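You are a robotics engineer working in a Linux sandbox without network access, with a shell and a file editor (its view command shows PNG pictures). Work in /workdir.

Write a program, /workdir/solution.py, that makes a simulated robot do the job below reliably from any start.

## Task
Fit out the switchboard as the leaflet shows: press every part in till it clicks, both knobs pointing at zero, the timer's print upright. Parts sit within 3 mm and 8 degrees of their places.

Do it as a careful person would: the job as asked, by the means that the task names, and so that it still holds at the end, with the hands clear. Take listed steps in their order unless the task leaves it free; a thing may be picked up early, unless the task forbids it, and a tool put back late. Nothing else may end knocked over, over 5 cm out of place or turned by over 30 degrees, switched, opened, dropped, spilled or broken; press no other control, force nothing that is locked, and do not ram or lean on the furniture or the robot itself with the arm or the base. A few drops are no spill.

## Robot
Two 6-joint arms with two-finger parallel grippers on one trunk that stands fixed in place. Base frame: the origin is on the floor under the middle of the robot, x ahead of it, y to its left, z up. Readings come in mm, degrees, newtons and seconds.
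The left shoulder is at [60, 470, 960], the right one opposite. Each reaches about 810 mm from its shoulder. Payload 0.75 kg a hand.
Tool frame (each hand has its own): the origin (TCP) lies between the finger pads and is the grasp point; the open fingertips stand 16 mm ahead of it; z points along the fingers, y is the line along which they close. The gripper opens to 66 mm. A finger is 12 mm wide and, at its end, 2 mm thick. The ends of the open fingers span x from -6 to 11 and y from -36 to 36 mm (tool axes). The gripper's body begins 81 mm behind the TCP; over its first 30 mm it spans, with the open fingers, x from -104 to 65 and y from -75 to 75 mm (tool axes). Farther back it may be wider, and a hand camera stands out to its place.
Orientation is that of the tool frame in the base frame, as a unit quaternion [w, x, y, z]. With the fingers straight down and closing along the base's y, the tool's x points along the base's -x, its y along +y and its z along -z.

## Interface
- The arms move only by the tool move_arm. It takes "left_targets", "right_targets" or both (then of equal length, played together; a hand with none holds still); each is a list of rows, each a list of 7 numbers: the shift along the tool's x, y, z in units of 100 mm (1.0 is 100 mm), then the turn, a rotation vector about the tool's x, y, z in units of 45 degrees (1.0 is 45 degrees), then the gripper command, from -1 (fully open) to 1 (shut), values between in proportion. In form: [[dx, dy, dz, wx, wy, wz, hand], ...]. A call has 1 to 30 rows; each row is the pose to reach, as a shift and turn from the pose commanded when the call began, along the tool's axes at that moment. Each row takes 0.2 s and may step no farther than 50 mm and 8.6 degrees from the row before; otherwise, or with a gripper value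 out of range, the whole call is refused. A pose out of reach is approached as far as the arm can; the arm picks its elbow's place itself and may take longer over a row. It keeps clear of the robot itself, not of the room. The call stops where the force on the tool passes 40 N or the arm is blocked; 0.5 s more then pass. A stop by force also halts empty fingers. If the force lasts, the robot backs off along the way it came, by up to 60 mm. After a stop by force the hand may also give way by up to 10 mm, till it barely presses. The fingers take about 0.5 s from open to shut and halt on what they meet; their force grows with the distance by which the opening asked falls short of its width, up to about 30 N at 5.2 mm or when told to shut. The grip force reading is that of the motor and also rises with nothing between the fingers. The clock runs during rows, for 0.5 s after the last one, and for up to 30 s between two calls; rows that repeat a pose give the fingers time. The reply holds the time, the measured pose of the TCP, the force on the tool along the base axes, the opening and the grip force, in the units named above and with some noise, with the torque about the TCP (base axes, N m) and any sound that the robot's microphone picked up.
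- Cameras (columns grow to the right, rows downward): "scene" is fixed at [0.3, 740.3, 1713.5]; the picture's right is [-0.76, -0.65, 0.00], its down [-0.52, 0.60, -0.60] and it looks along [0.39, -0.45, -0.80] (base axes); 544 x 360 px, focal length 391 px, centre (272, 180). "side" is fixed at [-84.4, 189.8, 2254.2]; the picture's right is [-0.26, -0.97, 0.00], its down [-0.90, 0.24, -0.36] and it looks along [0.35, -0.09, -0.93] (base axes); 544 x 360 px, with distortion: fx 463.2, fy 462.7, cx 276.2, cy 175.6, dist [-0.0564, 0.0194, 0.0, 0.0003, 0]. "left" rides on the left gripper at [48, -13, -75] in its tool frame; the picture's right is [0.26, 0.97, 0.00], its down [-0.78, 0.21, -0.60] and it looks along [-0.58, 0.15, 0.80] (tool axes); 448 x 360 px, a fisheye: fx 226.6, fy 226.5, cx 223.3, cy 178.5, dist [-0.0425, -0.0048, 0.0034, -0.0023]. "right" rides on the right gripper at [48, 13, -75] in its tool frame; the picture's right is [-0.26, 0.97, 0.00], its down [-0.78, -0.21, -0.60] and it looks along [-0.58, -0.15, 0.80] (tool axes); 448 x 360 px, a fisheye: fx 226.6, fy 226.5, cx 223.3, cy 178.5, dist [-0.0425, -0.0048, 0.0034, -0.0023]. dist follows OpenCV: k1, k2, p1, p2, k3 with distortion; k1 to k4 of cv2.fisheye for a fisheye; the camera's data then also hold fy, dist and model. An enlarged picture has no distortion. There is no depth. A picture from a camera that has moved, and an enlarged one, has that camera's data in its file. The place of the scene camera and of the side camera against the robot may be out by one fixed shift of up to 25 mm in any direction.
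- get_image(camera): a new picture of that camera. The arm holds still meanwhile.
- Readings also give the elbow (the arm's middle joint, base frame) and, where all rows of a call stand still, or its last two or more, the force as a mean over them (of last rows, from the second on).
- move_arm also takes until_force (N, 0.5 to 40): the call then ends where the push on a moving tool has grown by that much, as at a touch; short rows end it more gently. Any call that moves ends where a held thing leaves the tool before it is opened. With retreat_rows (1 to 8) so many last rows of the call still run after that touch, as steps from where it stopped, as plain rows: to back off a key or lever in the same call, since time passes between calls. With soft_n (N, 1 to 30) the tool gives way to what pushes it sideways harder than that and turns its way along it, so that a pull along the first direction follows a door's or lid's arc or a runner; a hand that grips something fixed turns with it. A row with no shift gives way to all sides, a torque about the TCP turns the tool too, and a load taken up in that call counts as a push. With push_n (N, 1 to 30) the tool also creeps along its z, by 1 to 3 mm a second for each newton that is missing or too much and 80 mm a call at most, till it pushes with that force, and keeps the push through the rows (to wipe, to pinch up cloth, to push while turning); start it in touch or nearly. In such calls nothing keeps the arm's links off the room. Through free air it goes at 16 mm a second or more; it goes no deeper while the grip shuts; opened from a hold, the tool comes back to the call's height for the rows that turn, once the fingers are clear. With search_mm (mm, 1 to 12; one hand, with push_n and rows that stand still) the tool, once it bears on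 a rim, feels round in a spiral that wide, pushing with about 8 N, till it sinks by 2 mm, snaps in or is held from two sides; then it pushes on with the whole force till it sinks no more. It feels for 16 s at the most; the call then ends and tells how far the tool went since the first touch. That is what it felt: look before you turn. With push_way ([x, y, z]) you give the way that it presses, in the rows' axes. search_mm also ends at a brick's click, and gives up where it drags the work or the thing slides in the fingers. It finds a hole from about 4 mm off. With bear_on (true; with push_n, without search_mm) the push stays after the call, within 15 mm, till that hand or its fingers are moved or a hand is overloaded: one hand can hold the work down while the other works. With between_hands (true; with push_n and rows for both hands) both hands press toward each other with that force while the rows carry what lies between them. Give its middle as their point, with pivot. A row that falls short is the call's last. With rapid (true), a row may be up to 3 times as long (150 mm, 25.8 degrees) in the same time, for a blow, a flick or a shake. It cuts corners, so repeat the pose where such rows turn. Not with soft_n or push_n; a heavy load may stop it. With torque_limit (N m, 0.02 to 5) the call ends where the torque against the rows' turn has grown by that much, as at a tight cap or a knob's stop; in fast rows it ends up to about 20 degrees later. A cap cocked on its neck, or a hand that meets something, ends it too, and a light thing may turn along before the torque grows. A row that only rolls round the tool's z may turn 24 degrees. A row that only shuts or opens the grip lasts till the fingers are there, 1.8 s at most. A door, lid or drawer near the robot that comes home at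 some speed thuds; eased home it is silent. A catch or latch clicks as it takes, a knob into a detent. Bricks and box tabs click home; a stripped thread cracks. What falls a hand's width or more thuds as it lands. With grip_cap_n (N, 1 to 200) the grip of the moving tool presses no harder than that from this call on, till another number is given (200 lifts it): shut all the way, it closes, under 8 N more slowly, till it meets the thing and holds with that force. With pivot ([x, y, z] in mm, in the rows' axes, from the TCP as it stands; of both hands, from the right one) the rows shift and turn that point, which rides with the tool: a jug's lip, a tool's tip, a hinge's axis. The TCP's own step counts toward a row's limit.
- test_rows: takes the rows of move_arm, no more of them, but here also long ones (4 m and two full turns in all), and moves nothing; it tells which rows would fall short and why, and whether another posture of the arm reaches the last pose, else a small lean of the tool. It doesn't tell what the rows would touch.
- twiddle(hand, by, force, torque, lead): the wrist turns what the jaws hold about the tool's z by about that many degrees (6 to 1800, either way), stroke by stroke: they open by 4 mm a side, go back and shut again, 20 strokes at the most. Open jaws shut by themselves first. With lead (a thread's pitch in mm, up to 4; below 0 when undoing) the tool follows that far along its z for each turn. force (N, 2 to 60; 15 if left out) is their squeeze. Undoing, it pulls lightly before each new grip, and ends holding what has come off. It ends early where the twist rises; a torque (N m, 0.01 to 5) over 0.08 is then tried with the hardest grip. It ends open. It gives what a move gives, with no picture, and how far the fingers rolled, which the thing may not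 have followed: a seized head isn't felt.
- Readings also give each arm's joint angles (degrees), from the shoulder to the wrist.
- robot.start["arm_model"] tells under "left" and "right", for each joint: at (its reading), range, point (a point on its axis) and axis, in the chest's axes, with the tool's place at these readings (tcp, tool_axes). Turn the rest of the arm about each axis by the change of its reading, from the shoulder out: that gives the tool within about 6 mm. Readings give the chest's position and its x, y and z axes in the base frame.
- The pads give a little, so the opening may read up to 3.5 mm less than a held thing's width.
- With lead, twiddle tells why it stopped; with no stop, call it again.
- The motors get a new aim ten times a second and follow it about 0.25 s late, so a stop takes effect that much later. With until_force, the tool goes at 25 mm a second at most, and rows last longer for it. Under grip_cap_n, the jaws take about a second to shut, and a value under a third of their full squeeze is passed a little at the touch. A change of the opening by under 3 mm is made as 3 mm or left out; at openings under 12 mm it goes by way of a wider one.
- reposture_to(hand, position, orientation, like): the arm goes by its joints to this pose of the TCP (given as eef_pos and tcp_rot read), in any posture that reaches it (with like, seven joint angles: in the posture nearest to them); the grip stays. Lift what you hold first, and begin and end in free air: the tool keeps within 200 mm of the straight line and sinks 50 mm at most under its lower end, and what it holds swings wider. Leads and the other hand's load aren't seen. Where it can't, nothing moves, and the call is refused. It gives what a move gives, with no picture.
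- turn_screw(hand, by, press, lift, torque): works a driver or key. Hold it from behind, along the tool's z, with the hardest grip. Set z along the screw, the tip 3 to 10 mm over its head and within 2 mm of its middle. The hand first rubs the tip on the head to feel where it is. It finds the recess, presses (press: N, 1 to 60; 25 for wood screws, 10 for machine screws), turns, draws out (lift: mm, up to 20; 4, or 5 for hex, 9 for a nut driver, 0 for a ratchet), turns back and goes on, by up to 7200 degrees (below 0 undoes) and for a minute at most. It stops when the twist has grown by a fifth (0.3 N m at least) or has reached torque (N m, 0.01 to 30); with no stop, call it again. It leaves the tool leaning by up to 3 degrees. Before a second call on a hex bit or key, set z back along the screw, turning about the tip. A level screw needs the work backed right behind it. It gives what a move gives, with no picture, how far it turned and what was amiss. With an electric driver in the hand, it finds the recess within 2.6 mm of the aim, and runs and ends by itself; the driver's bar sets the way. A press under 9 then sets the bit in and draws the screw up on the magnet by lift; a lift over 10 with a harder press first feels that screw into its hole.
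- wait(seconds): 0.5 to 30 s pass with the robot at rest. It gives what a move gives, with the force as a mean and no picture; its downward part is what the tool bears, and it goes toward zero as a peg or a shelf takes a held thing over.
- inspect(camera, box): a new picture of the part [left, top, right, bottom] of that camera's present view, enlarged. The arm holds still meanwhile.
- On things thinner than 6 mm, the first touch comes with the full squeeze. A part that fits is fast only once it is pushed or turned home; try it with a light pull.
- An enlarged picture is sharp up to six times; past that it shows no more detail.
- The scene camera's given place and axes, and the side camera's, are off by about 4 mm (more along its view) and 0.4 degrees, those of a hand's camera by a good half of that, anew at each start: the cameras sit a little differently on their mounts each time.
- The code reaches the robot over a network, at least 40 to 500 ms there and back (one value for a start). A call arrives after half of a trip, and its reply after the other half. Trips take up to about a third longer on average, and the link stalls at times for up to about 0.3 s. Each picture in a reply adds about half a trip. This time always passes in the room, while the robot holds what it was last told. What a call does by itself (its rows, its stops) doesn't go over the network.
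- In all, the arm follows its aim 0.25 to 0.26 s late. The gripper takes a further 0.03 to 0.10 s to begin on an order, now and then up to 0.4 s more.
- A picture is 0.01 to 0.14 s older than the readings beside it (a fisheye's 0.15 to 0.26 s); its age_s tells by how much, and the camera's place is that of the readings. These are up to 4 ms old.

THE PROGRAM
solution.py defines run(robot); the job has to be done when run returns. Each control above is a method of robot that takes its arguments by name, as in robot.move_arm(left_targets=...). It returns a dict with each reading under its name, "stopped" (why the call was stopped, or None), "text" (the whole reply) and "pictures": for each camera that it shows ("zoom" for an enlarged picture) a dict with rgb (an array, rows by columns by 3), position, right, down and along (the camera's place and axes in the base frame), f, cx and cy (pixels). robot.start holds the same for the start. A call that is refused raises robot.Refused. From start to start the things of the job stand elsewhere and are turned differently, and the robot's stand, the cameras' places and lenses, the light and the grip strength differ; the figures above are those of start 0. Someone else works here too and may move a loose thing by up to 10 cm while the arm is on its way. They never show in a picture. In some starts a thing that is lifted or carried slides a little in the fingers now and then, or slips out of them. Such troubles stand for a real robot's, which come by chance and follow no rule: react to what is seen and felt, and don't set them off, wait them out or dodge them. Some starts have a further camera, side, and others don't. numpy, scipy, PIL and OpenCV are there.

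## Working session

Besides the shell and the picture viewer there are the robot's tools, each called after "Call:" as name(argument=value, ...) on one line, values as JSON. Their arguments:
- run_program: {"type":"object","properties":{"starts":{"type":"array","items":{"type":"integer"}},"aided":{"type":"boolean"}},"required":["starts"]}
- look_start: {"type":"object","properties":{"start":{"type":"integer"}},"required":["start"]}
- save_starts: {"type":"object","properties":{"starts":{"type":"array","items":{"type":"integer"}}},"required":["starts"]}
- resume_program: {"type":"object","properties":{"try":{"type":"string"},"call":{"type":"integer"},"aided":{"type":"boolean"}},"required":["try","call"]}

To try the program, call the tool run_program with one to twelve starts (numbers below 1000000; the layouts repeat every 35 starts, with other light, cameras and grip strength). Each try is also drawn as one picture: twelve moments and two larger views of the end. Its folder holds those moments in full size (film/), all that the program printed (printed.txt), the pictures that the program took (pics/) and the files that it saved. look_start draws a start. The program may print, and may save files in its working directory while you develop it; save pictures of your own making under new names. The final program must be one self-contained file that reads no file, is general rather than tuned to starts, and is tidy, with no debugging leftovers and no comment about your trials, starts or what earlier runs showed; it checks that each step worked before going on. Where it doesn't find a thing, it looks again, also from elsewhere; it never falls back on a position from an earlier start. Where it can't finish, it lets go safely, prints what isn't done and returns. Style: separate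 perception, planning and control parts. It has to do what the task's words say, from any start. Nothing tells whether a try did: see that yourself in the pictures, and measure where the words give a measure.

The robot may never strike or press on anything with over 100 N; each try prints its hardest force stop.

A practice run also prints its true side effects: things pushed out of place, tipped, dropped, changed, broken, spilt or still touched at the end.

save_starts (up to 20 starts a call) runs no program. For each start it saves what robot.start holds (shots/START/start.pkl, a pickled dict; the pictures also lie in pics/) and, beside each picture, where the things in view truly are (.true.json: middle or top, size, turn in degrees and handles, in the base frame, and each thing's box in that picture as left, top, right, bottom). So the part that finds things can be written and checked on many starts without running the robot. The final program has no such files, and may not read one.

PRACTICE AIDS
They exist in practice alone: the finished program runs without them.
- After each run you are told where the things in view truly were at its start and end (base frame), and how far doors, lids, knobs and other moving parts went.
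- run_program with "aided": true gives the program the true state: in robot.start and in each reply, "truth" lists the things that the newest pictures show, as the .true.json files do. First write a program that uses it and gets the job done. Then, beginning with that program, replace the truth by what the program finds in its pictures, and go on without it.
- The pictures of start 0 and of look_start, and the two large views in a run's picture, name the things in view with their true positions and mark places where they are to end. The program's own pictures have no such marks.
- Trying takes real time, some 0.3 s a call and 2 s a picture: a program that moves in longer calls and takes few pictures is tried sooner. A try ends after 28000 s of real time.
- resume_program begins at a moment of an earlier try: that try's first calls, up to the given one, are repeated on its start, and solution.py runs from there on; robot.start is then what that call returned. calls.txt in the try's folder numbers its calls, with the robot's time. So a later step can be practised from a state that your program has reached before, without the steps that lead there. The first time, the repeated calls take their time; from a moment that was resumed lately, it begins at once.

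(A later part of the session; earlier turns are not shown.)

```bash
cd /workdir && cat src/f_kin.py src/h_arm.py
```

```text
# ======================================================================================
# The arms: kinematics, the gripper's shape and the calibration against the board.
# ======================================================================================

SIDES = ("left", "right")
UPPER_ARM, FOREARM, HAND_LENGTH = (59.55, 300.0), 300.0, 199.7
FULL_OPENING = 66.0
DOWN = turn("y", 180)
# The +y finger of a shut gripper in slices: z, x from, x to, y from, y to
FINGER = ((16, -2.5, 7.5, 0, 1.5), (-39, -17.5, 22.5, 3, 25), (-56, -24, 33, 4, 27), (-85, -24, 33, 4, 27))
# Rail, wrist, camera housing and hand camera: x, y and z ranges
GRIPPER_BODY = (((-30, 25), (-76, 76), (-115, -81)), ((-38, 38), (-35, 35), (-230, -115)),
                ((-113, -56), (-26, 26), (-148, -98)), ((40, 66), (-26, 26), (-90, -66)))


class Linkage:
    """Kinematics of one arm."""

    def __init__(self, model, chest):
        turning = [i for i, axis in enumerate(model["axis"]) if np.linalg.norm(axis) > 0.5]
        self.turning = turning
        self.limits = np.array(model["range"])[turning]
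        self.shoulder = np.array(model["point"][1]) + chest
        self.sense = np.sign(model["axis"][0][2])

    def frames(self, q):
        """The pose of each joint (its axis: z, y, y, z, y, z) and at last that of the tool."""
        s, q = self.sense, np.asarray(q).T
        links = (pose(self.shoulder) @ turn("z", s * q[0]), turn("y", q[1]),
                 shift(UPPER_ARM[0], 0, UPPER_ARM[1]) @ turn("y", q[2]),
                 shift(0, 0, FOREARM) @ turn("z", s * q[3]), turn("y", q[4]), turn("z", s * q[5]),
                 shift(0, 0, HAND_LENGTH))
        return list(itertools.accumulate(links, np.matmul))

    def forward(self, q):
        return self.frames(q)[-1]

    def jacobian(self, q, point=None):
        """Shift (mm) and turn (degrees) of a point that rides on the tool, per degree of each joint."""
        *joints, tool = self.frames(q)
        axes = np.array([T[:3, 1] if i in (1, 2, 4) else self.sense * T[:3, 2] for i, T in enumerate(joints)])
        levers = (tool[:3, 3] if point is None else point) - np.array([T[:3, 3] for T in joints])
        return np.r_[np.radians(np.cross(axes, levers)).T, axes.T]

    def solve(self, tool):
        """The joint angles for one pose or many, elbow up and wrist bent forward; NaN where it is too far."""
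        wrist = tool[..., :3, 3] - HAND_LENGTH * tool[..., :3, 2] - self.shoulder
        upper, crank = np.hypot(*UPPER_ARM), np.arctan2(*UPPER_ARM)
        cos = ((wrist ** 2).sum(-1) - upper ** 2 - FOREARM ** 2) / (2 * upper * FOREARM)
        bend = np.arccos(np.where(abs(cos) < 1, cos, np.nan))
        waist = np.arctan2(wrist[..., 1], wrist[..., 0])
        shoulder = (np.arctan2(np.hypot(wrist[..., 0], wrist[..., 1]), wrist[..., 2]) - crank
                    - np.arctan2(FOREARM * np.sin(bend), upper + FOREARM * cos))
        pitch = shoulder + bend + crank
        along = np.stack([np.cos(waist) * np.sin(pitch), np.sin(waist) * np.sin(pitch), np.cos(pitch)], -1)
        across = np.stack([-np.sin(waist), np.cos(waist), 0 * waist], -1)
        M = np.stack([np.cross(across, along), across, along], -2) @ tool[..., :3, :3]
        return np.degrees(np.stack([self.sense * waist, shoulder, bend + crank,
                                    self.sense * np.arctan2(M[..., 1, 2], M[..., 0, 2]),
                                    np.arccos(np.clip(M[..., 2, 2], -1, 1)),
                                    self.sense * np.arctan2(M[..., 2, 1], -M[..., 2, 0])], -1))

    def elbow(self, q):
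        waist, shoulder = np.radians(self.sense * q[..., 0]), np.radians(q[..., 1]) + np.arctan2(*UPPER_ARM)
        return self.shoulder + np.hypot(*UPPER_ARM) * np.stack(
            [np.cos(waist) * np.sin(shoulder), np.sin(waist) * np.sin(shoulder), np.cos(shoulder)], -1)

    def sharpen(self, q, tool):
        """Coarsely read joint angles, brought in line with the finer reading of the tool's pose."""
        for _ in range(2):
            now = self.forward(q)
            miss = np.r_[tool[:3, 3] - now[:3, 3], pose_step(tool @ inverse(now))[3:]]
            J = self.jacobian(q)
            q = q + np.linalg.solve(J.T @ J + 0.02 * np.eye(6), J.T @ miss)
        return q


def finger_corners(opening, side):
    return np.array([(x, side * (opening / 2 + y), z) for z, *span in FINGER
                     for x in span[:2] for y in span[2:]])


def finger_cover(mount, opening, grow=2.0):
    """A test for the points (camera's axes) that the gripper hides from its own camera."""
    hulls = [ConvexHull(finger_corners(opening, side)).equations for side in (-1, 1)]
    eye = mount[:3, 3]

    def covered(points):
        points = apply(mount, points)
        hidden = points[:, 2] < -70
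        for planes in hulls:
            closing = (points - eye) @ planes[:, :3].T
            at = -(planes[:, :3] @ eye + planes[:, 3] - grow) / np.where(abs(closing) < 1e-9, 1e-9, closing)
            near, far = np.where(closing < 0, at, -1).max(1), np.where(closing > 0, at, 9).min(1)
            hidden |= (near < far) & (near < 1) & (far > 0)
        return hidden

    return covered


class Calibration:
    """The board's place, the robot's height, joint offsets and hand-camera mounts, from all sightings of the board."""

    ARM_SLACK = np.array([1, 0.6, 0.6, 4, 3, 4, 2.5, 2.5, 4, 0.3, 0.3, 0.3])
    NOISE = np.diag([0.35, 0.35, 0.35, 0.13, 0.13, 0.1]) ** 2

    def __init__(self, linkages, mounts):
        self.linkages, self.given_mounts = linkages, mounts
        self.slack = np.r_[200, 200, 15, 30, self.ARM_SLACK, self.ARM_SLACK]
        self.prior = np.r_[480.0, np.zeros(27)]
        self.values = self.prior.copy()
        self.sightings = []

    def _arm(self, side, values=None):
        at = 4 + 12 * SIDES.index(side)
        return (self.values if values is None else values)[at:at + 12]

    def board(self, values=None):
        values = self.values if values is None else values
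        return shift(*values[:2], TABLE_HEIGHT + BOARD_SIZE[2]) @ turn("z", values[3])

    def tool(self, side, q, values=None):
        """The tool's true pose at some readings of the joints."""
        values = self.values if values is None else values
        return shift(0, 0, values[2]) @ self.linkages[side].forward(q + self._arm(side, values)[:6])

    def joints(self, side, tool):
        return self.linkages[side].solve(shift(0, 0, -self.values[2]) @ tool) - self._arm(side)[:6]

    def mount(self, side, values=None):
        return self.given_mounts[side] @ step_pose(self._arm(side, values)[6:])

    def _miss(self, values, side, q, seen_at, whiten):
        expected = inverse(self.tool(side, q, values) @ self.mount(side, values)) @ self.board(values)
        return whiten @ pose_step(inverse(seen_at) @ expected)

    def add(self, side, q, seen_at, spread):
        """Take in the board's pose as a hand's camera saw it, with that pose's covariance."""
        eye = inverse(seen_at)[:3, 3]
        about_eye = np.eye(6)
        about_eye[:3, 3:] = np.radians(np.cross(eye, np.eye(3))).T
        whiten = np.linalg.inv(np.linalg.cholesky(spread + about_eye @ self.NOISE @ about_eye.T))
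        self.sightings.append((side, q, seen_at, whiten))
        for _ in range(3):
            normal = np.diag(1 / self.slack ** 2)
            rhs = normal @ (self.prior - self.values)
            for sighting in self.sightings:
                miss = self._miss(self.values, *sighting)
                J = np.zeros((6, len(self.values)))
                first = 4 + 12 * SIDES.index(sighting[0])
                for i in (*range(4), *range(first, first + 12)):
                    J[:, i] = (self._miss(self.values + 0.01 * np.eye(28)[i], *sighting) - miss) / 0.01
                weight = 1 / (1 + miss @ miss / 30) if sighting is not self.sightings[-1] or _ else 1.0
                normal += weight * J.T @ J
                rhs -= weight * J.T @ miss
            self.values = self.values + np.linalg.solve(normal, rhs)




# ======================================================================================
# Control of one arm.
# ======================================================================================

class Trouble(Exception):
    """A step didn't work."""


class Arm:
    """One arm.  Joint angles are as read; poses are true ones, by way of the calibration.

    The joints are soft and stick, so the arm keeps book of its aim, the angles last commanded,
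    and allows for how far each joint lags behind that.  A stop or an overload changes the aim
    by an unknown amount: the arm is then astray until it has been reset in free air.
    """

    STIFFNESS = np.array([2.0, 4.0, 8.0, 1.3, 1.7, 0.8])    # N m a degree

    def __init__(self, robot, side):
        self.robot, self.side = robot, side
        self.linkage = Linkage(robot.start["arm_model"][side], np.array([0, 0, robot.start["chest position"][2]]))
        self.calibration = None
        self.note(robot.start)
        self.lens = View(robot.start["pictures"][side])
        self.given_mount = inverse(self.read_pose) @ self.lens.pose
        self.outward = np.sign(self.linkage.shoulder[1])
        self.rest = self.linkage.solve(shift(300, 600 * self.outward, 1020) @ turn("z", 30 * self.outward) @ DOWN)
        self.aim, self.astray, self.grip = self.q.copy(), True, -1.0
        self.load = self.hold = None        # the part in the hand, and its pose in the tool's frame
        self.likeness = None                # how it looked when it was taken
        self.clicked = False

    def note(self, reply):
        w, x, y, z = reply[self.side + "_tcp_rot"]
        self.read_pose = pose(reply[self.side + "_eef_pos"], Rotation.from_quat([x, y, z, w]).as_matrix())
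        read = np.array(reply[self.side + "_joint angles"])[self.linkage.turning]
        self.q = self.linkage.sharpen(read, self.read_pose)
        self.opening = reply[self.side + "_opening"]
        self.force = np.array(reply[self.side + "_contact_force"])

    def tool_at(self, q):
        return self.calibration.tool(self.side, q)

    @property
    def tool(self):
        return self.tool_at(self.q)

    def joints_for(self, tool):
        return self.calibration.joints(self.side, tool)

    def miss(self, tool, point=(0, 0, 0)):
        """How far a point of the tool is from where it would be in some pose."""
        return apply(self.tool, point) - apply(tool, point)

    @staticmethod
    def lag(q, way):
        """Where the joints come to rest against their aim, after moving that way."""
        sag = np.array([0, 0.72 + 0.02 * q[1], 0.3, 0, 0.03, 0])
        friction = np.array([0.16, 0.82 + 0.008 * q[1], 0.3, 0.2, 0.15, 0.12])
        return sag - friction * way

    def lag_down(self, tool, way=1):
        """The lag as the tool comes straight down to a pose, or (way -1) goes straight up from it."""
        q = self.joints_for(tool)
        return self.lag(q, way * np.where(q > self.joints_for(shift(0, 0, 5) @ tool), 1, -1))

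    def give(self, tool, point, force):
        """How far the joints give way when a point of the tool exerts a force."""
        J = self.linkage.jacobian(self.linkage.solve(tool), apply(tool, point))
        return np.degrees(force @ J[:3]) / 1000 / self.STIFFNESS

    # ---- Commands

    def command(self, control, aim, **arguments):
        """Use one of the robot's controls to reach an aim, and take in its reply."""
        try:
            reply = control(**arguments)
        except self.robot.Refused as refusal:
            raise Trouble(f"refused: {refusal}") from None
        self.note(reply)
        heard = str(reply.get("heard"))
        if reply.get("heard"): print("      heard", heard)  #DBG
        self.clicked = "pop" not in heard and (self.clicked or "snap" in heard or "click" in heard)
        cut_short = reply["stopped"] or "out of reach" in reply["text"]
        self.aim = self.q - self.lag(self.q, 0) if cut_short else np.array(aim)
        self.astray |= bool(cut_short) or np.linalg.norm(self.force) > 36
        if cut_short or "leant on" in reply["text"]:
            print("      ", [l for l in reply["text"].split("\n") if "reach" in l or "leant" in l])  #DBG
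            raise Trouble(reply["stopped"] or "the arm was hindered")

    def reset(self, q):
        """Go to some joint angles through free air; the aim is then known for sure."""
        tool = self.linkage.forward(q)
        x, y, z, w = Rotation.from_matrix(tool[:3, :3]).as_quat()
        self.command(self.robot.reposture_to, q, hand=self.side, position=tool[:3, 3].tolist(),
                     orientation=[w, x, y, z], like=np.insert(q, 2, 0).tolist())
        self.astray = False

    def send(self, aims):
        """Play one row for each aim."""
        for i in range(0, len(aims), 30):
            back = inverse(self.linkage.forward(self.aim))
            rows = [[*(pose_step(back @ self.linkage.forward(q)) / np.repeat([100, 45], 3)).tolist(), self.grip]
                    for q in aims[i:i + 30]]
            self.command(self.robot.move_arm, aims[i:i + 30][-1], **{self.side + "_targets": rows})

    def play(self, aims, pace=45.0):
        """Go through some aims, with as many rows between them as it takes to keep each within the pace."""
        if not np.isfinite(aims).all():
            raise Trouble("out of reach")
        rows, last = [], self.aim
        for aim in aims:
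            n = 1
            while True:
                part = np.linspace(last, aim, n + 1)
                poses = self.linkage.forward(part)
                steps = np.array([gap(a, b) for a, b in zip(poses, poses[1:])])
                excess = max(steps[:, 0].max() / pace, steps[:, 1].max() / min(8.2, pace / 3))
                if excess <= 1:
                    break
                n = max(n + 1, int(n * excess))
            rows += list(part[1:])
            last = aim
        self.send(rows)

    def set_opening(self, opening):
        """Set the opening for the next move."""
        self.grip = float(np.clip(1 - 2 * opening / FULL_OPENING, -1, 1))

    def move_fingers(self, opening):
        self.set_opening(opening)
        self.send([self.aim] * 2)

    def look(self, point=None, radius=None):
        """A sight from the hand's camera: all that it shows, or enlarged round a point."""
        mount = self.calibration.mount(self.side)
        if point is None:
            picture = self.robot.get_image(camera=self.side)["pictures"][self.side]
        else:
            seen = apply(inverse(self.tool @ mount), [point])
            size = np.array(self.lens.rgb.shape[1::-1])
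            half = np.clip(self.lens.focal[0] * radius / np.linalg.norm(seen), 38, 150)
            middle = np.clip(self.lens.pixels(seen)[0], half, size - half)
            box = [int(edge) for edge in (*(middle - half), *(middle + half))]
            picture = self.robot.inspect(camera=self.side, box=box)["pictures"]["zoom"]
        view = View(picture)
        self.q = self.linkage.sharpen(self.q, view.pose @ inverse(self.given_mount))
        return view, self.tool @ mount, finger_cover(mount, self.opening)

    # ---- Fine moves

    def lower(self, tool, height, lag=None, stage=14):
        """Come straight down to a height over a pose, in short stages.  Tells whether nothing held the tool up."""
        lag = self.lag_down(tool) if lag is None else lag
        start = self.miss(tool)[2]
        stages = np.linspace(start, height, int(abs(start - height) / stage) + 2)
        for above, below in zip(stages, stages[1:]):
            heights = np.interp((0.4, 0.75, 1, 1), (0, 1), (above, below))
            self.play([self.joints_for(shift(0, 0, z) @ tool) - lag for z in heights], 20)
            if self.miss(tool)[2] > below + (5 if self.force[2] > 10 else 11):
                return False
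        return True

    def steady_lag(self, tool):
        """The lag for going on down from close by, which keeps the corrections that have been made to the aim."""
        lag = self.q - self.aim
        lag[1] = min(lag[1], self.lag_down(tool)[1] + 0.2)
        return lag

    def lower_on(self, tool, height):
        return self.lower(tool, height, self.steady_lag(tool))

    def servo(self, tool, within, tries=4):
        """Correct the aim till the tool is within some millimetres of a pose that is close by."""
        q = self.joints_for(tool)
        for _ in range(tries):
            if gap(self.tool, tool)[0] < within:
                break
            miss = q - self.q
            way = np.sign(miss) * (abs(miss) > 0.08)
            fresh = q - self.lag(q, 0.8 * way)
            aim = self.aim + 0.9 * miss * abs(way)
            aim = np.where((fresh - aim) * way > 0, fresh, aim)
            self.play([np.clip(aim, fresh - 1.2, fresh + 1.2)] * 2)

    def approach(self, tool, height, within):
        """Come straight down to just that height over a pose."""
        if not self.lower(tool, height + 3):
            raise Trouble("something is in the way")
        self.servo(shift(0, 0, height) @ tool, within)

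    def lift(self, height):
        """Go straight up, as far as the arm reaches."""
        tool = self.tool
        aims = self.joints_for(np.array([shift(0, 0, share * height) @ tool for share in (0.1, 0.3, 0.6, 1, 1)]))
        self.play(aims[np.isfinite(posture_cost(self.linkage, aims, slack=-4))] - self.lag_down(tool, -1), 20)
        if self.astray:
            self.reset(self.q - self.lag(self.q, 0))

    def ease(self):
        """Stop pressing on whatever the tool touches."""
        self.play([self.q - self.lag(self.q, 0)] * 2)

    def bear(self, tool, point, force, stir=0.0):
        """Press down with a point of the tool, on the vertical through a pose.

        With stir it is first pushed sideways all round with that force, so that it slips down any slope.
        """
        tool = shift(0, 0, self.miss(tool, point)[2] - 1.5) @ tool
        q = self.joints_for(tool)
        lag = self.lag(q, 0)
        lag[1] = self.lag_down(tool)[1]
        forces = [apply(turn("z", angle), (stir, 0, -force)) for angle in range(0, 720, 60) if stir]
        self.play([q - lag + self.give(tool, point, np.array(f)) for f in forces + [(0, 0, -force)] * 3])

    def draw(self, tool, point, by, force):
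        """Draw a point of the tool along from a pose, pressing down with it; yields its shift after each stretch."""
        last = self.joints_for(tool)
        for share in np.linspace(0, 1, int(np.linalg.norm(by) / 10) + 2)[1:]:
            goal = pose(share * by) @ tool
            q = self.joints_for(goal)
            aim = q - self.lag(q, np.sign(q - last)) + self.give(goal, point, force * (0.4 * unit(by) - (0, 0, 1)))
            self.play([*np.linspace(self.aim, aim, 5)[1:], aim])
            print("    draw", self.miss(goal, point), self.force)  #DBG
            yield self.miss(tool, point)
            last = q

    def rub(self, tool, point, start, width):
        """Set the tool down in a pose and rub a point of it to and fro there; yields its height after each stroke.

        The strokes are the waist's, which sticks least, and creep away from the shoulder, from start to width,
        so that the shoulder bears down all the while.
        """
        outward = self.linkage.frames(self.linkage.solve(tool))[0][:3, 0]
        axes = np.array([outward, np.cross((0, 0, 1), outward), (0, 0, 1)])
        self.servo(pose((start, 0, 3) @ axes) @ tool, 1.0)
        print("    over", axes @ self.miss(tool, point))  #DBG
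        self.lower_on(pose(start * outward) @ tool, -4.5)
        spot = axes @ self.miss(tool, point)
        print("    down", spot, self.force)  #DBG
        yield spot[2]
        side, drags, bias = 1 if spot[1] < 0 else -1, {1: 1.5, -1: 1.5}, 0.0
        for ahead in np.arange(start, width + 1, 0.65):
            goal = pose((ahead + bias, side * width, spot[2]) @ axes) @ tool
            q = self.joints_for(goal)
            way = np.sign(q - self.joints_for(pose((-1, -5 * side, 0) @ axes) @ goal))
            aim = q - self.lag(q, way) + self.give(goal, point, (0, side * drags[side], -4) @ axes)
            if not np.isfinite(aim).all():
                return
            self.play([*np.linspace(self.aim, aim, 5)[1:], aim])
            spot = axes @ self.miss(tool, point)
            print("    rub %.1f %.1f %.1f" % (ahead, bias, drags[side]), spot, axes @ self.force)  #DBG
            yield spot[2]
            drags[side] = np.clip(drags[side] + 0.4 * (width - side * spot[1]), 0, 4)
            bias, side = np.clip(bias + 0.4 * (ahead - spot[0]), -4, 4), -side
```

```bash
cd /workdir && cat src/g_plan.py
```

```text
# ======================================================================================
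# Planning: which arm takes a part how, where it is put down on the way, and the paths.
# ======================================================================================

HOVER = 45.0          # straight up and down over each pick and each place
FINGER_ROOM = 8.0     # between each open finger and the part, when taking it
RELEASE_ROOM = 4.0    # and when letting go


def box_surface(ranges, spacing):
    ticks = [np.linspace(a, b, int(np.ceil((b - a) / spacing)) + 1) for a, b in ranges]
    grid = np.array(list(itertools.product(*ticks)))
    return grid[((grid == grid.min(0)) | (grid == grid.max(0))).any(1)]


BODY_POINTS = np.concatenate([box_surface(ranges, 20) for ranges in GRIPPER_BODY])
# The ways in which the tool may point more or less down
LEANS = np.array([turn("z", toward) @ turn("y", tilt) @ turn("z", roll - toward) @ DOWN for tilt in range(0, 61, 10)
                  for toward in range(0, 360 if tilt else 1, 20) for roll in range(0, 360, 30)])


@functools.lru_cache(None)
def gripper_points(shut, wide):
    """Points on the gripper, its fingers swept between two openings, and the grade of room that each needs."""
    slices, points, grades = np.array(FINGER)[::-1], [], []
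    for z in (16, 11, 5, -2, -10, -19, -29, -39, -52, -66, -80):
        x0, x1, y0, y1 = (np.interp(z, slices[:, 0], slices[:, i]) for i in range(1, 5))
        ring = box_surface(((x0, x1), (shut / 2 + y0, wide / 2 + y1), (z, z)), 6 if z > -15 else 14)
        points += [ring, ring * [1, -1, 1]]
        grades += [0 if z > -15 else 1] * 2 * len(ring)
    return np.concatenate(points + [BODY_POINTS]), np.array(grades + [2] * len(BODY_POINTS))


def tips_down(leans, opening=0):
    """Poses of the tool, leaning in these ways, that have the lowest spot of the fingertips at the origin."""
    tips = gripper_points(opening, opening)[0]
    tips = tips[tips[:, 2] == tips[:, 2].max()]
    heights = leans[:, 2, :3] @ tips.T
    shares = np.exp(-2 * (heights - heights.min(1, keepdims=True)))
    return np.array([lean @ pose(-spot) for lean, spot in zip(leans, shares @ tips / shares.sum(1, keepdims=True))])


class Terrain:
    """The height of everything on the table, widened by several grades of safety room."""

    ORIGIN, SIZE, CELL = np.array([100, -750]), (450, 750), 2.0
    SIDEWAYS, UPWARD = (2, 6, 10, 20, 40), np.array([1.5, 4, 7, 18, 40])

    def __init__(self, solids):
        height = np.full(self.SIZE, TABLE_HEIGHT, np.float32)
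        for solid in sorted(solids, key=lambda corners: corners[:, 2].max()):
            cells = np.round((solid[:, :2] - self.ORIGIN) / self.CELL * 16).astype(np.int32)
            cv2.fillConvexPoly(height, cv2.convexHull(cells[:, ::-1].copy()), float(solid[:, 2].max()), shift=4)
        discs = (cv2.getStructuringElement(cv2.MORPH_ELLIPSE, (r + 1, r + 1)) for r in self.SIDEWAYS)
        self.heights = np.array([cv2.dilate(height, disc) for disc in discs])

    def _cells(self, points):
        return tuple(((points[..., i] - self.ORIGIN[i]) / self.CELL + 0.5).astype(int).clip(0, self.SIZE[i] - 1)
                     for i in range(2))

    def room(self, poses, points, *gradings):
        """For each pose, the least height of the points that ride on it over what their grades ask."""
        points = points @ poses[:, :3, :3].transpose(0, 2, 1) + poses[:, None, :3, 3]
        cells = self._cells(points)
        rooms = [(points[..., 2] - self.heights[(grades, *cells)] - self.UPWARD[grades]).min(1) for grades in gradings]
        return rooms if len(rooms) > 1 else rooms[0]

    def crowding(self, poses, points):
        """For each pose, a cost that grows as the points that ride on it run short of room; infinite at none."""
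        rooms = np.array(self.room(poses, points, 0, 1, 2))
        return np.where(rooms[0] > 0, np.clip(-rooms[1:] / 4, 0, 2).sum(0), np.inf)

    def clearance(self, spots):
        """How far each spot is from the nearest thing on the table."""
        bare = (self.heights[0] <= TABLE_HEIGHT).astype(np.uint8)
        return cv2.distanceTransform(bare, cv2.DIST_L2, 5)[self._cells(spots)] * self.CELL


class Grasp:
    """A way to hold a part: the tool's pose in the part's frame, the part's width there, and how poor a hold it is."""

    def __init__(self, tool, width, cost, wide=None):
        self.tool, self.width, self.cost = tool, width, cost
        self.wide = wide or min(width + 2 * FINGER_ROOM, FULL_OPENING)
        self.loose = min(width + 2 * RELEASE_ROOM, FULL_OPENING)


def finger_gap(shape, tool, opening):
    return shape.distance(apply(tool, gripper_points(opening, opening)[0])).min()


@functools.lru_cache(None)
def grasps_of(kind):
    tilts = (0, 12, 24, 35, 44, 90, 135, 180) if kind.round else (
        0, 15, 28, 36, 41, 45, 49, 54, 62, 75, 90, 105, 120, 135, 150, 165, 180)
    tilts = {wrap(way * tilt) for tilt in tilts for way in (1, -1)}
    depths = ((11, 0),) if kind is TIMER else ((8.2, -0.3),) * kind.round + ((6.5, 0), (4, 0.3))
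    grasps = []
    for (hold, width, cost), tilt, (depth, extra), flip in itertools.product(kind.holds, sorted(tilts), depths, (0, 180)):
        tool = hold @ turn("y", tilt) @ DOWN @ turn("z", flip) @ shift(-2.5, 0, depth - 16)
        if finger_gap(kind.shape, tool, width) > -0.8 and finger_gap(kind.shape, tool, width + 8) > 3:
            grasps.append(Grasp(tool, width, cost + extra))
    return grasps


def posture_cost(linkage, q, slack=3):
    """How awkward some joint angles are: small in the middle of the range, infinite where they won't do."""
    margin = np.minimum(q - linkage.limits[:, 0], linkage.limits[:, 1] - q)
    margin[:, 2] = np.minimum(margin[:, 2], q[:, 2] - 24)
    margin[:, 4] = np.minimum(margin[:, 4], q[:, 4] - 10)
    roll = np.radians(linkage.sense * q[:, 5])
    margin[:, 4] = np.minimum(margin[:, 4], np.interp(np.cos(roll), (-1, 0.6, 0.95), (118, 112, 95)) - q[:, 4])
    cost = (2 * np.exp(-margin / 8)).sum(1) + (q[:, 3] / 120) ** 2 + 5 * np.exp((24 - q[:, 2]) / 4)
    margin[:, 1] *= 3       # the shoulder may come close to its end, though at a price
    cost += 4 * np.exp(-margin[:, 1].clip(0) / 5)
    return np.where(margin.min(1) > slack, cost, np.inf)


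def chord(shape, T):
    """Where the y axis of a pose enters a shape and leaves it; NaN where it misses."""
    y = np.arange(-34, 34.1, 0.25)
    inside = y[shape.distance(apply(T, np.c_[0 * y, y, 0 * y])) < 0]
    return inside[[0, -1]] if len(inside) else np.full(2, np.nan)


def pinches_of(part):
    """The highest places at which the fingers get a hold on a part: (pose with y across it and z up, width)."""
    into = inverse(part.at)
    for hold, aside in itertools.product([part.at @ hold[0] for hold in part.kind.holds], (-8, -4, 0, 4, 8)):
        if abs(hold[2, 1]) < 0.3:
            for up in range(20, -1, -1):
                T = pose(hold[:3, 3]) @ turn("z", heading(hold[:2, 1]) - 90) @ shift(aside, 0, up)
                ends = np.array([chord(part.kind.shape, into @ T @ shift(*near))
                                 for near in ((0, 0, 0), (0, 0, 2.5), (-2.5, 0, 0), (2.5, 0, 0))])
                if np.ptp(ends, axis=0).max() < 0.8:
                    yield T @ shift(0, ends[0].mean(), 0), np.ptp(ends[0])
                    break


class Move:
    """One part's way in one hand, to the pose put: on its seat, or on the table with stops more moves to go.

    In a rough move the hold is too poor to tell just how the part will lie.  In a drag the
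    fingertips only bear on its top.
    """

    def __init__(self, part, seat, side, grasp, put, stops, cost, rough=False, drag=False):
        self.part, self.seat, self.side, self.grasp = part, seat, side, grasp
        self.put, self.stops, self.cost, self.rough, self.drag = put, stops, cost, rough, drag


class Planner:
    STOP_COST = 3.0     # of putting a part down on the way

    def __init__(self, arms, bench):
        self.arms, self.bench = arms, bench
        self.shunned = []       # (side, tool's pose) at which something went wrong

    def arm_costs(self, side, tools):
        """The cost to the arm of coming straight down to each pose."""
        arm = self.arms[side]
        cost = (np.degrees(np.arccos(np.clip(-tools[:, 2, 2], -1, 1))) / 60) ** 2
        cost += np.maximum(*(posture_cost(arm.linkage, arm.joints_for(shift(0, 0, z) @ tools)) for z in (0, HOVER)))
        for other in (tool for other_side, tool in self.shunned if other_side == side):
            off = np.linalg.norm((tools - other)[:, :3] * [60, 60, 60, 1], axis=(1, 2))
            cost += 4 * np.exp(-(off / 30) ** 2)
        return cost

    def hand_costs(self, side, tools, spans, terrain):
        """The cost of the hand's coming straight down to each pose, its fingers sweeping that span of openings."""
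        cost = self.arm_costs(side, tools)
        for span in np.unique(spans[np.isfinite(cost)], axis=0):
            points, grades = gripper_points(*span)
            live = np.flatnonzero(np.isfinite(cost) & (spans == span).all(1))
            for some in np.array_split(live, len(live) // 300 + 1):
                tight, roomy = terrain.room(tools[some], points, grades, grades + (grades > 0))
                cost[some] += np.where(tight > 0, np.clip(-roomy / 12, 0, 1.5), np.inf)
        return cost

    def grip_costs(self, kind, places, terrain, taking, wanted=None):
        """The cost of having a hand on a part, for each place of the part (rows) and each arm and grasp (columns)."""
        grasps, places = grasps_of(kind), np.array(places)
        tools = np.array([grasp.tool for grasp in grasps])
        spans = np.array([(grasp.width, grasp.wide if taking else grasp.loose) for grasp in grasps])
        heights = np.einsum("pi,gij->pgj", places[:, 2, :3], tools[:, :3, :3])
        level = (heights[..., 2] < -np.cos(np.radians(57))) & (abs(heights[..., 1]) < 0.2)
        costs = np.full((len(places), len(SIDES), len(grasps)), np.inf)
        for i, side in enumerate(SIDES):
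            p, g = np.nonzero(level if wanted is None else level & wanted.reshape(len(SIDES), -1)[i])
            costs[p, i, g] = self.hand_costs(side, places[p] @ tools[g], spans[g], terrain)
        return (costs + [grasp.cost for grasp in grasps]).reshape(len(places), -1)

    def take_costs(self, part, terrain):
        return self.grip_costs(part.kind, [part.at], terrain, True)[0]

    def seat_costs(self, kind, seat, terrain):
        """For each arm and grasp, the cost of seating a part, and the part's pose there."""
        goals = self.bench.board @ seat @ turn("z", np.arange(0, 360, kind.period or 15))
        costs = self.grip_costs(kind, shift(0, 0, -1) @ goals, terrain, False)
        return costs.min(0), goals[costs.argmin(0)]

    def reaches(self, spots):
        """How far each spot is from each shoulder (rows)."""
        return np.array([np.linalg.norm(spots - arm.linkage.shoulder[:2], axis=1) for arm in self.arms.values()])

    def free_spots(self, kind, terrain):
        """Places on the table with room for a part, spread out, the handiest first."""
        grid = np.array(list(itertools.product(*(range(low + 40, high - 39, 10) for low, high in TABLE), [0])))
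        spots = apply(self.bench.board, grid)[:, :2]
        room, reaches = terrain.clearance(spots), self.reaches(spots)
        for_one = np.minimum(room, 100) - 0.25 * abs(reaches.min(0) - 400)
        for_both = np.minimum(room, 60) - 0.5 * reaches.max(0)
        chosen, free = [], (room > kind.radius + 8) & (reaches.min(0) < 640)
        for score in itertools.islice(itertools.cycle((for_one, for_both)), 20):
            if free.any():
                chosen.append(spots[np.argmax(np.where(free, score, -np.inf))])
                free &= np.linalg.norm(spots - chosen[-1], axis=1) > 50
        return chosen

    def plan(self, part, seat, terrain, aside=False):
        """The first move on a part's cheapest way to its seat, or None.  With aside it is put down at least once."""
        kind, grasps = part.kind, grasps_of(part.kind)
        take = self.take_costs(part, terrain)
        if not np.isfinite(take).any():
            return None
        onward, puts = self.seat_costs(kind, seat, terrain)

        def best_move(stops):
            column = np.argmin(take + onward)
            return Move(part, seat, SIDES[column // len(grasps)], grasps[column % len(grasps)], puts[column], stops,
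                        take[column] + onward[column])

        moves = [] if aside else [best_move(0)]
        if aside or moves[0].cost > self.STOP_COST + 2:
            places = self.places(kind, kind.stances, terrain)
            unsteady = 1.0 * (kind.round or kind is PORCELAIN_FUSE) * (abs(places[:, 2, 2:3]) < 0.05)
            costs = self.grip_costs(kind, places, terrain, True, np.isfinite(take) | np.isfinite(onward)) + unsteady
            for stops in (1, 2):
                if stops == 2:
                    if min(move.cost for move in moves) < 2 * self.STOP_COST + 4:
                        break
                    costs = self.grip_costs(kind, places, terrain, True) + unsteady
                    onward = (costs + (costs + direct).min(1)[:, None]).min(0) + self.STOP_COST
                direct = onward
                through = costs + (costs + onward).min(1)[:, None] + self.STOP_COST
                onward, puts = through.min(0), places[through.argmin(0)]
                moves.append(best_move(stops))
        move = min(moves, key=lambda move: move.cost)
        return move if np.isfinite(move.cost) else None

    def pinches(self, part, terrain, least_room):
        """(cost, side, grasp) for taking a part by its top, where there is no room for a proper hold."""
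        twist, slant, tilt, flip = np.array(list(itertools.product(
            (0,) if part.kind.round else range(-30, 31, 10), (-12, 0, 12), range(-60, 61, 3), (0, 180)))).T
        leans = turn("z", twist) @ turn("x", slant) @ turn("y", tilt) @ DOWN @ turn("z", flip) @ shift(-2.5, 0, -12.5)
        leans[:, :3, 3] += 1.5 * leans[:, :3, 0] * np.sign(leans[:, 2:3, 0])
        into, options = inverse(part.at), []
        for (hold, width), side in itertools.product(pinches_of(part), SIDES):
            tools = hold @ leans
            tools[:, 2, 3] -= 0.4 * width * abs(tools[:, 2, 1])
            costs = self.arm_costs(side, tools) / 4 + abs(twist) / 15 + abs(slant) / 10
            for wide in np.arange(round(width) + 9, FULL_OPENING + 4, 4).clip(0, FULL_OPENING):
                live = np.flatnonzero(np.isfinite(costs))
                points, grades = gripper_points(wide, wide)
                fingers = points[grades < 2] @ tools[live, :3, :3].transpose(0, 2, 1) + tools[live, None, :3, 3]
                fits = part.kind.shape.distance(apply(into, fingers)).min(1) > 3.5
                if fits.any():
                    live, rooms = live[fits], self.bench.distance(fingers[fits], part).min(1)
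                    costs[live] += terrain.crowding(tools[live], BODY_POINTS) + 8 * np.exp(-rooms / 4)
                    options += [(costs[i], side, Grasp(into @ tools[i], width, 0, wide))
                                for i in live[(rooms > least_room) & np.isfinite(costs[live])]]
                    costs[live] = np.inf
        return sorted(options, key=lambda option: option[0])

    def plan_pinch(self, part, seat, terrain, least_room):
        """A rough move that brings a part out into the open, lying as it does, or None."""
        options = self.pinches(part, terrain, least_room)[:3]
        if not options:
            return None
        places = self.places(part.kind, [pose(axes=part.at[:3, :3])], terrain)
        takes = self.grip_costs(part.kind, places, terrain, True)
        onward = np.minimum((takes + self.seat_costs(part.kind, seat, terrain)[0]).min(1), takes.min(1) + 6)
        for cost, side, grasp in options:
            spans = np.tile((round(grasp.width), grasp.wide), (len(places), 1))
            costs = self.hand_costs(side, shift(0, 0, 2) @ places @ grasp.tool, spans, terrain) + onward
            if np.isfinite(costs.min()):
                return Move(part, seat, side, grasp, places[np.argmin(costs)], 1, cost + costs.min(), rough=True)
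        return None

    def slides(self, part, terrain):
        """For each direction in which a part can slide: the shifts along its way, and how much handier each leaves it."""
        corners = apply(part.at, part.kind.shape.corners)
        least = min(self.bench.distance(corners + (0, 0, 2), part).min(), 4) - 0.5
        for direction in range(0, 360, 10):
            shifts = apply(turn("z", direction), [(length, 0, 0) for length in range(0, 121, 10)])
            spots, on_board = part.middle + shifts, apply(inverse(self.bench.board), part.middle + shifts)
            inside = np.all([np.clip(on_board[:, i], low + 30, high - 30) == on_board[:, i]
                             for i, (low, high) in enumerate(TABLE)], axis=0)
            free = self.bench.distance(corners + (0, 0, 2) + shifts[:, None], part).min(1) > least
            handy = terrain.clearance(spots).clip(0, 60) - 0.7 * self.reaches(spots[:, :2]).min(0).clip(500)
            count = np.cumprod(free & (inside | ~inside[0])).sum()
            if count > 1:
                yield shifts[:count], handy[:count] - handy[0]

    def plan_drag(self, part, seat, terrain):
        """A drag that brings a part to where it is handier, or None."""
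        opening = 14 * part.kind.round      # a round part is steadier between two fingertips
        points = gripper_points(opening, opening)[0]
        top = pose(part.middle) @ shift(0, 0, chord(part.kind.shape, inverse(part.at) @ pose(part.middle) @ ON_FLANK[1])[1])
        slides, moves = list(self.slides(part, terrain)), []
        for side in SIDES:
            away = heading((part.middle - self.arms[side].linkage.shoulder)[:2])
            aside, tilt, roll = np.array(list(itertools.product(
                range(-30, 31, 15), range(0, 46, 2), range(0, 360, 180 if opening else 20)))).T
            tools = top @ tips_down(turn("z", away + aside) @ turn("y", -tilt) @ turn("z", roll) @ DOWN, opening)
            costs = self.arm_costs(side, tools) + terrain.crowding(tools, points)
            for tool in tools[np.argsort(costs)[:min(np.isfinite(costs).sum(), 12)]]:
                for shifts, gains in slides:
                    way = np.array([pose(by) @ tool for by in shifts])
                    costs = np.maximum.accumulate(self.arm_costs(side, way) + terrain.crowding(way, points))
                    costs = np.where(gains > 12, costs - gains / 12 + np.arange(len(way)) / 4, np.inf)
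                    moves.append(Move(part, seat, side, Grasp(inverse(part.at) @ tool, opening, 0),
                                      pose(shifts[np.argmin(costs)]) @ part.at, 1, costs.min(), rough=True, drag=True))
        return min((move for move in moves if np.isfinite(move.cost)), key=lambda move: move.cost, default=None)

    def free_poses(self, arm, tools, terrain, grade):
        """Joint angles and cost for each pose of the open hand; the cost is infinite where it has no room."""
        q = arm.joints_for(tools)
        cost = posture_cost(arm.linkage, q)
        live = np.flatnonzero(np.isfinite(cost))
        cost[live[terrain.room(tools[live], gripper_points(FULL_OPENING, FULL_OPENING)[0], grade) < 0]] = np.inf
        return q, cost

    def calibration_poses(self, arm, terrain, count):
        """Joint angles, as unlike each other as can be, at which the hand's camera sees the board."""
        board = self.bench.board
        tools = np.array([board @ shift(x, arm.outward * y, z) @ turn("x", -arm.outward * inward) @ turn("y", pitch)
                          @ turn("z", roll) @ DOWN for x, y, z, inward, pitch, roll in itertools.product(
                              (-90, -20), (30, 100, 170), (100, 160), (0, 22, 44), (-20, 8), range(-100, 101, 25))])
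        q, cost = self.free_poses(arm, tools, terrain, 4)
        way = unit((np.linalg.inv(tools @ arm.calibration.mount(arm.side)) @ board)[:, :3, 3])
        good = (cost < 1.5) & (way[:, 2] > 0.8) & (way[:, 1] < 0.2 * way[:, 2])
        if not good.any():
            return []
        q, chosen = q[good], [np.argmax(way[good, 2])]
        while len(chosen) < count:
            chosen.append(np.argmax(np.linalg.norm(q[:, None] - q[chosen], axis=2).min(1)))
        return [q[chosen[0]]] + sorted(q[chosen[1:]], key=lambda angles: angles[5])

    def viewpoint(self, point, terrain, eyes=(), facing=None):
        """The best (arm, joint angles) for a close look at a point.

        eyes: from where it has been looked at already; facing: the direction of a face that is to be seen.
        """
        tools = pose(point) @ np.concatenate([LEANS[::5] @ shift(0, 0, -distance) for distance in (100, 150, 220)])
        around = point + np.array([(20, 0, 0), (-20, 0, 0), (0, 20, 0), (0, -20, 0)])
        options = []
        for arm in self.arms.values():
            q, costs = self.free_poses(arm, tools, terrain, 3)
            for i in np.flatnonzero(np.isfinite(costs)):
                eye = (tools[i] @ arm.calibration.mount(arm.side))[:3, 3]
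                ray = unit(eye - point)
                cost = costs[i] + ((np.degrees(np.arccos(ray[2])) - 22) / 15) ** 2 + np.linalg.norm(eye - point) / 100
                cost += 6 * self.bench.hides(eye, around).mean()
                cost += sum(4 * np.exp(12 * (ray @ unit(other - point) - 1)) for other in eyes)
                cost += 0 if facing is None else 30 * max(0.5 - ray @ facing, 0)
                options.append((cost, arm, q[i]))
        return min(options, key=lambda option: option[0])[1:] if options else None

    def put_costs(self, arm, places, terrain):
        """The cost of bringing the part in a hand, as it lies in the fingers now, down to each place."""
        spans = np.full((len(places), 2), round(arm.opening) + 1) + (0, 2 * RELEASE_ROOM)
        return self.hand_costs(arm.side, np.array(places) @ inverse(arm.hold), np.minimum(spans, FULL_OPENING), terrain)

    def places(self, kind, stances, terrain):
        return np.array([resting(kind, *spot, turn("z", angle) @ stance) for spot in self.free_spots(kind, terrain)
                         for stance in stances for angle in range(0, 360, 30 if kind.round else 20)])

    def way_out(self, arm, terrain):
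        """A place on the table for the part in a hand, or None: where it came from, or a free one."""
        part, kind = arm.load, arm.load.kind
        came_from = [part.at] * bool(gap(part.at, grounded(kind, part.at))[0] < 1)
        hanging = self.places(kind, [pose(axes=(arm.tool @ arm.hold)[:3, :3])], terrain)
        for places in (came_from, self.places(kind, kind.stances, terrain), hanging):
            costs = self.put_costs(arm, places, terrain) if len(places) else []
            if np.isfinite(costs).any():
                return places[np.argmin(costs)]
        costs = self.arm_costs(arm.side, hanging @ inverse(arm.hold))
        return hanging[np.argmin(costs)] if np.isfinite(costs).any() else None

    def presses(self, point, terrain):
        """The cheapest (arm, tool's pose) that has the shut fingertips on a point, or None."""
        tools = pose(point) @ tips_down(LEANS)
        costs = np.array([self.hand_costs(side, shift(0, 0, 4) @ tools, np.zeros((len(tools), 2)), terrain)
                          for side in SIDES]) + 3 * (1 + LEANS[:, 2, 2])
        side, lean = np.unravel_index(np.argmin(costs), costs.shape)
        return (self.arms[SIDES[side]], tools[lean]) if np.isfinite(costs.min()) else None

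    def route(self, side, start, goal, terrain, opening, load=(), grade=3):
        """Joint angles to pass on the way from start to goal, or None.

        load: points of what the hand holds, in the tool's frame.
        """
        arm = self.arms[side]
        points, _ = gripper_points(round(opening), round(opening))
        points = np.concatenate([points, np.reshape(load, (-1, 3))])

        def room(q):
            return terrain.room(arm.tool_at(q), points, grade)

        def clear(a, b, tight=0.0):
            q = np.linspace(a, b, int(abs(a - b).max() / 2) + 2)
            return np.isfinite(posture_cost(arm.linkage, q[1:], slack=-3)).all() and room(q).min() >= tight

        def exits(q):
            """(cost, way) for ways from q up to where there is room all round."""
            tool = arm.tool_at(q)
            inward = unit((arm.linkage.shoulder - tool[:3, 3]) * [1, 1, 0])
            close = terrain.room(tool[None], points, 1)[0]
            for back, up in itertools.product((0, 40, 90, 160), (0, 20, 45, 80, 130, 200, 280)):
                n = (back + up) // 25 + 1
                tools = np.array([pose(share * (back * inward + [0, 0, up])) @ tool for share in np.arange(n + 1) / n])
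                way = arm.joints_for(tools)
                if (np.isfinite(posture_cost(arm.linkage, way[1:], slack=-3)).all() and room(way[-1:])[0] >= 0
                        and terrain.room(tools, points, 1).min() >= min(close - 1, 0)):
                    yield up + 1.5 * back, list(way[1:]) if up + back else []

        pairs = sorted(itertools.product(exits(start), exits(goal)), key=lambda pair: pair[0][0] + pair[1][0])
        for (_, out), (_, back) in pairs[:250]:
            if clear(([start] + out)[-1], ([goal] + back)[-1]):
                return out + back[::-1] + [goal]
        return None
```

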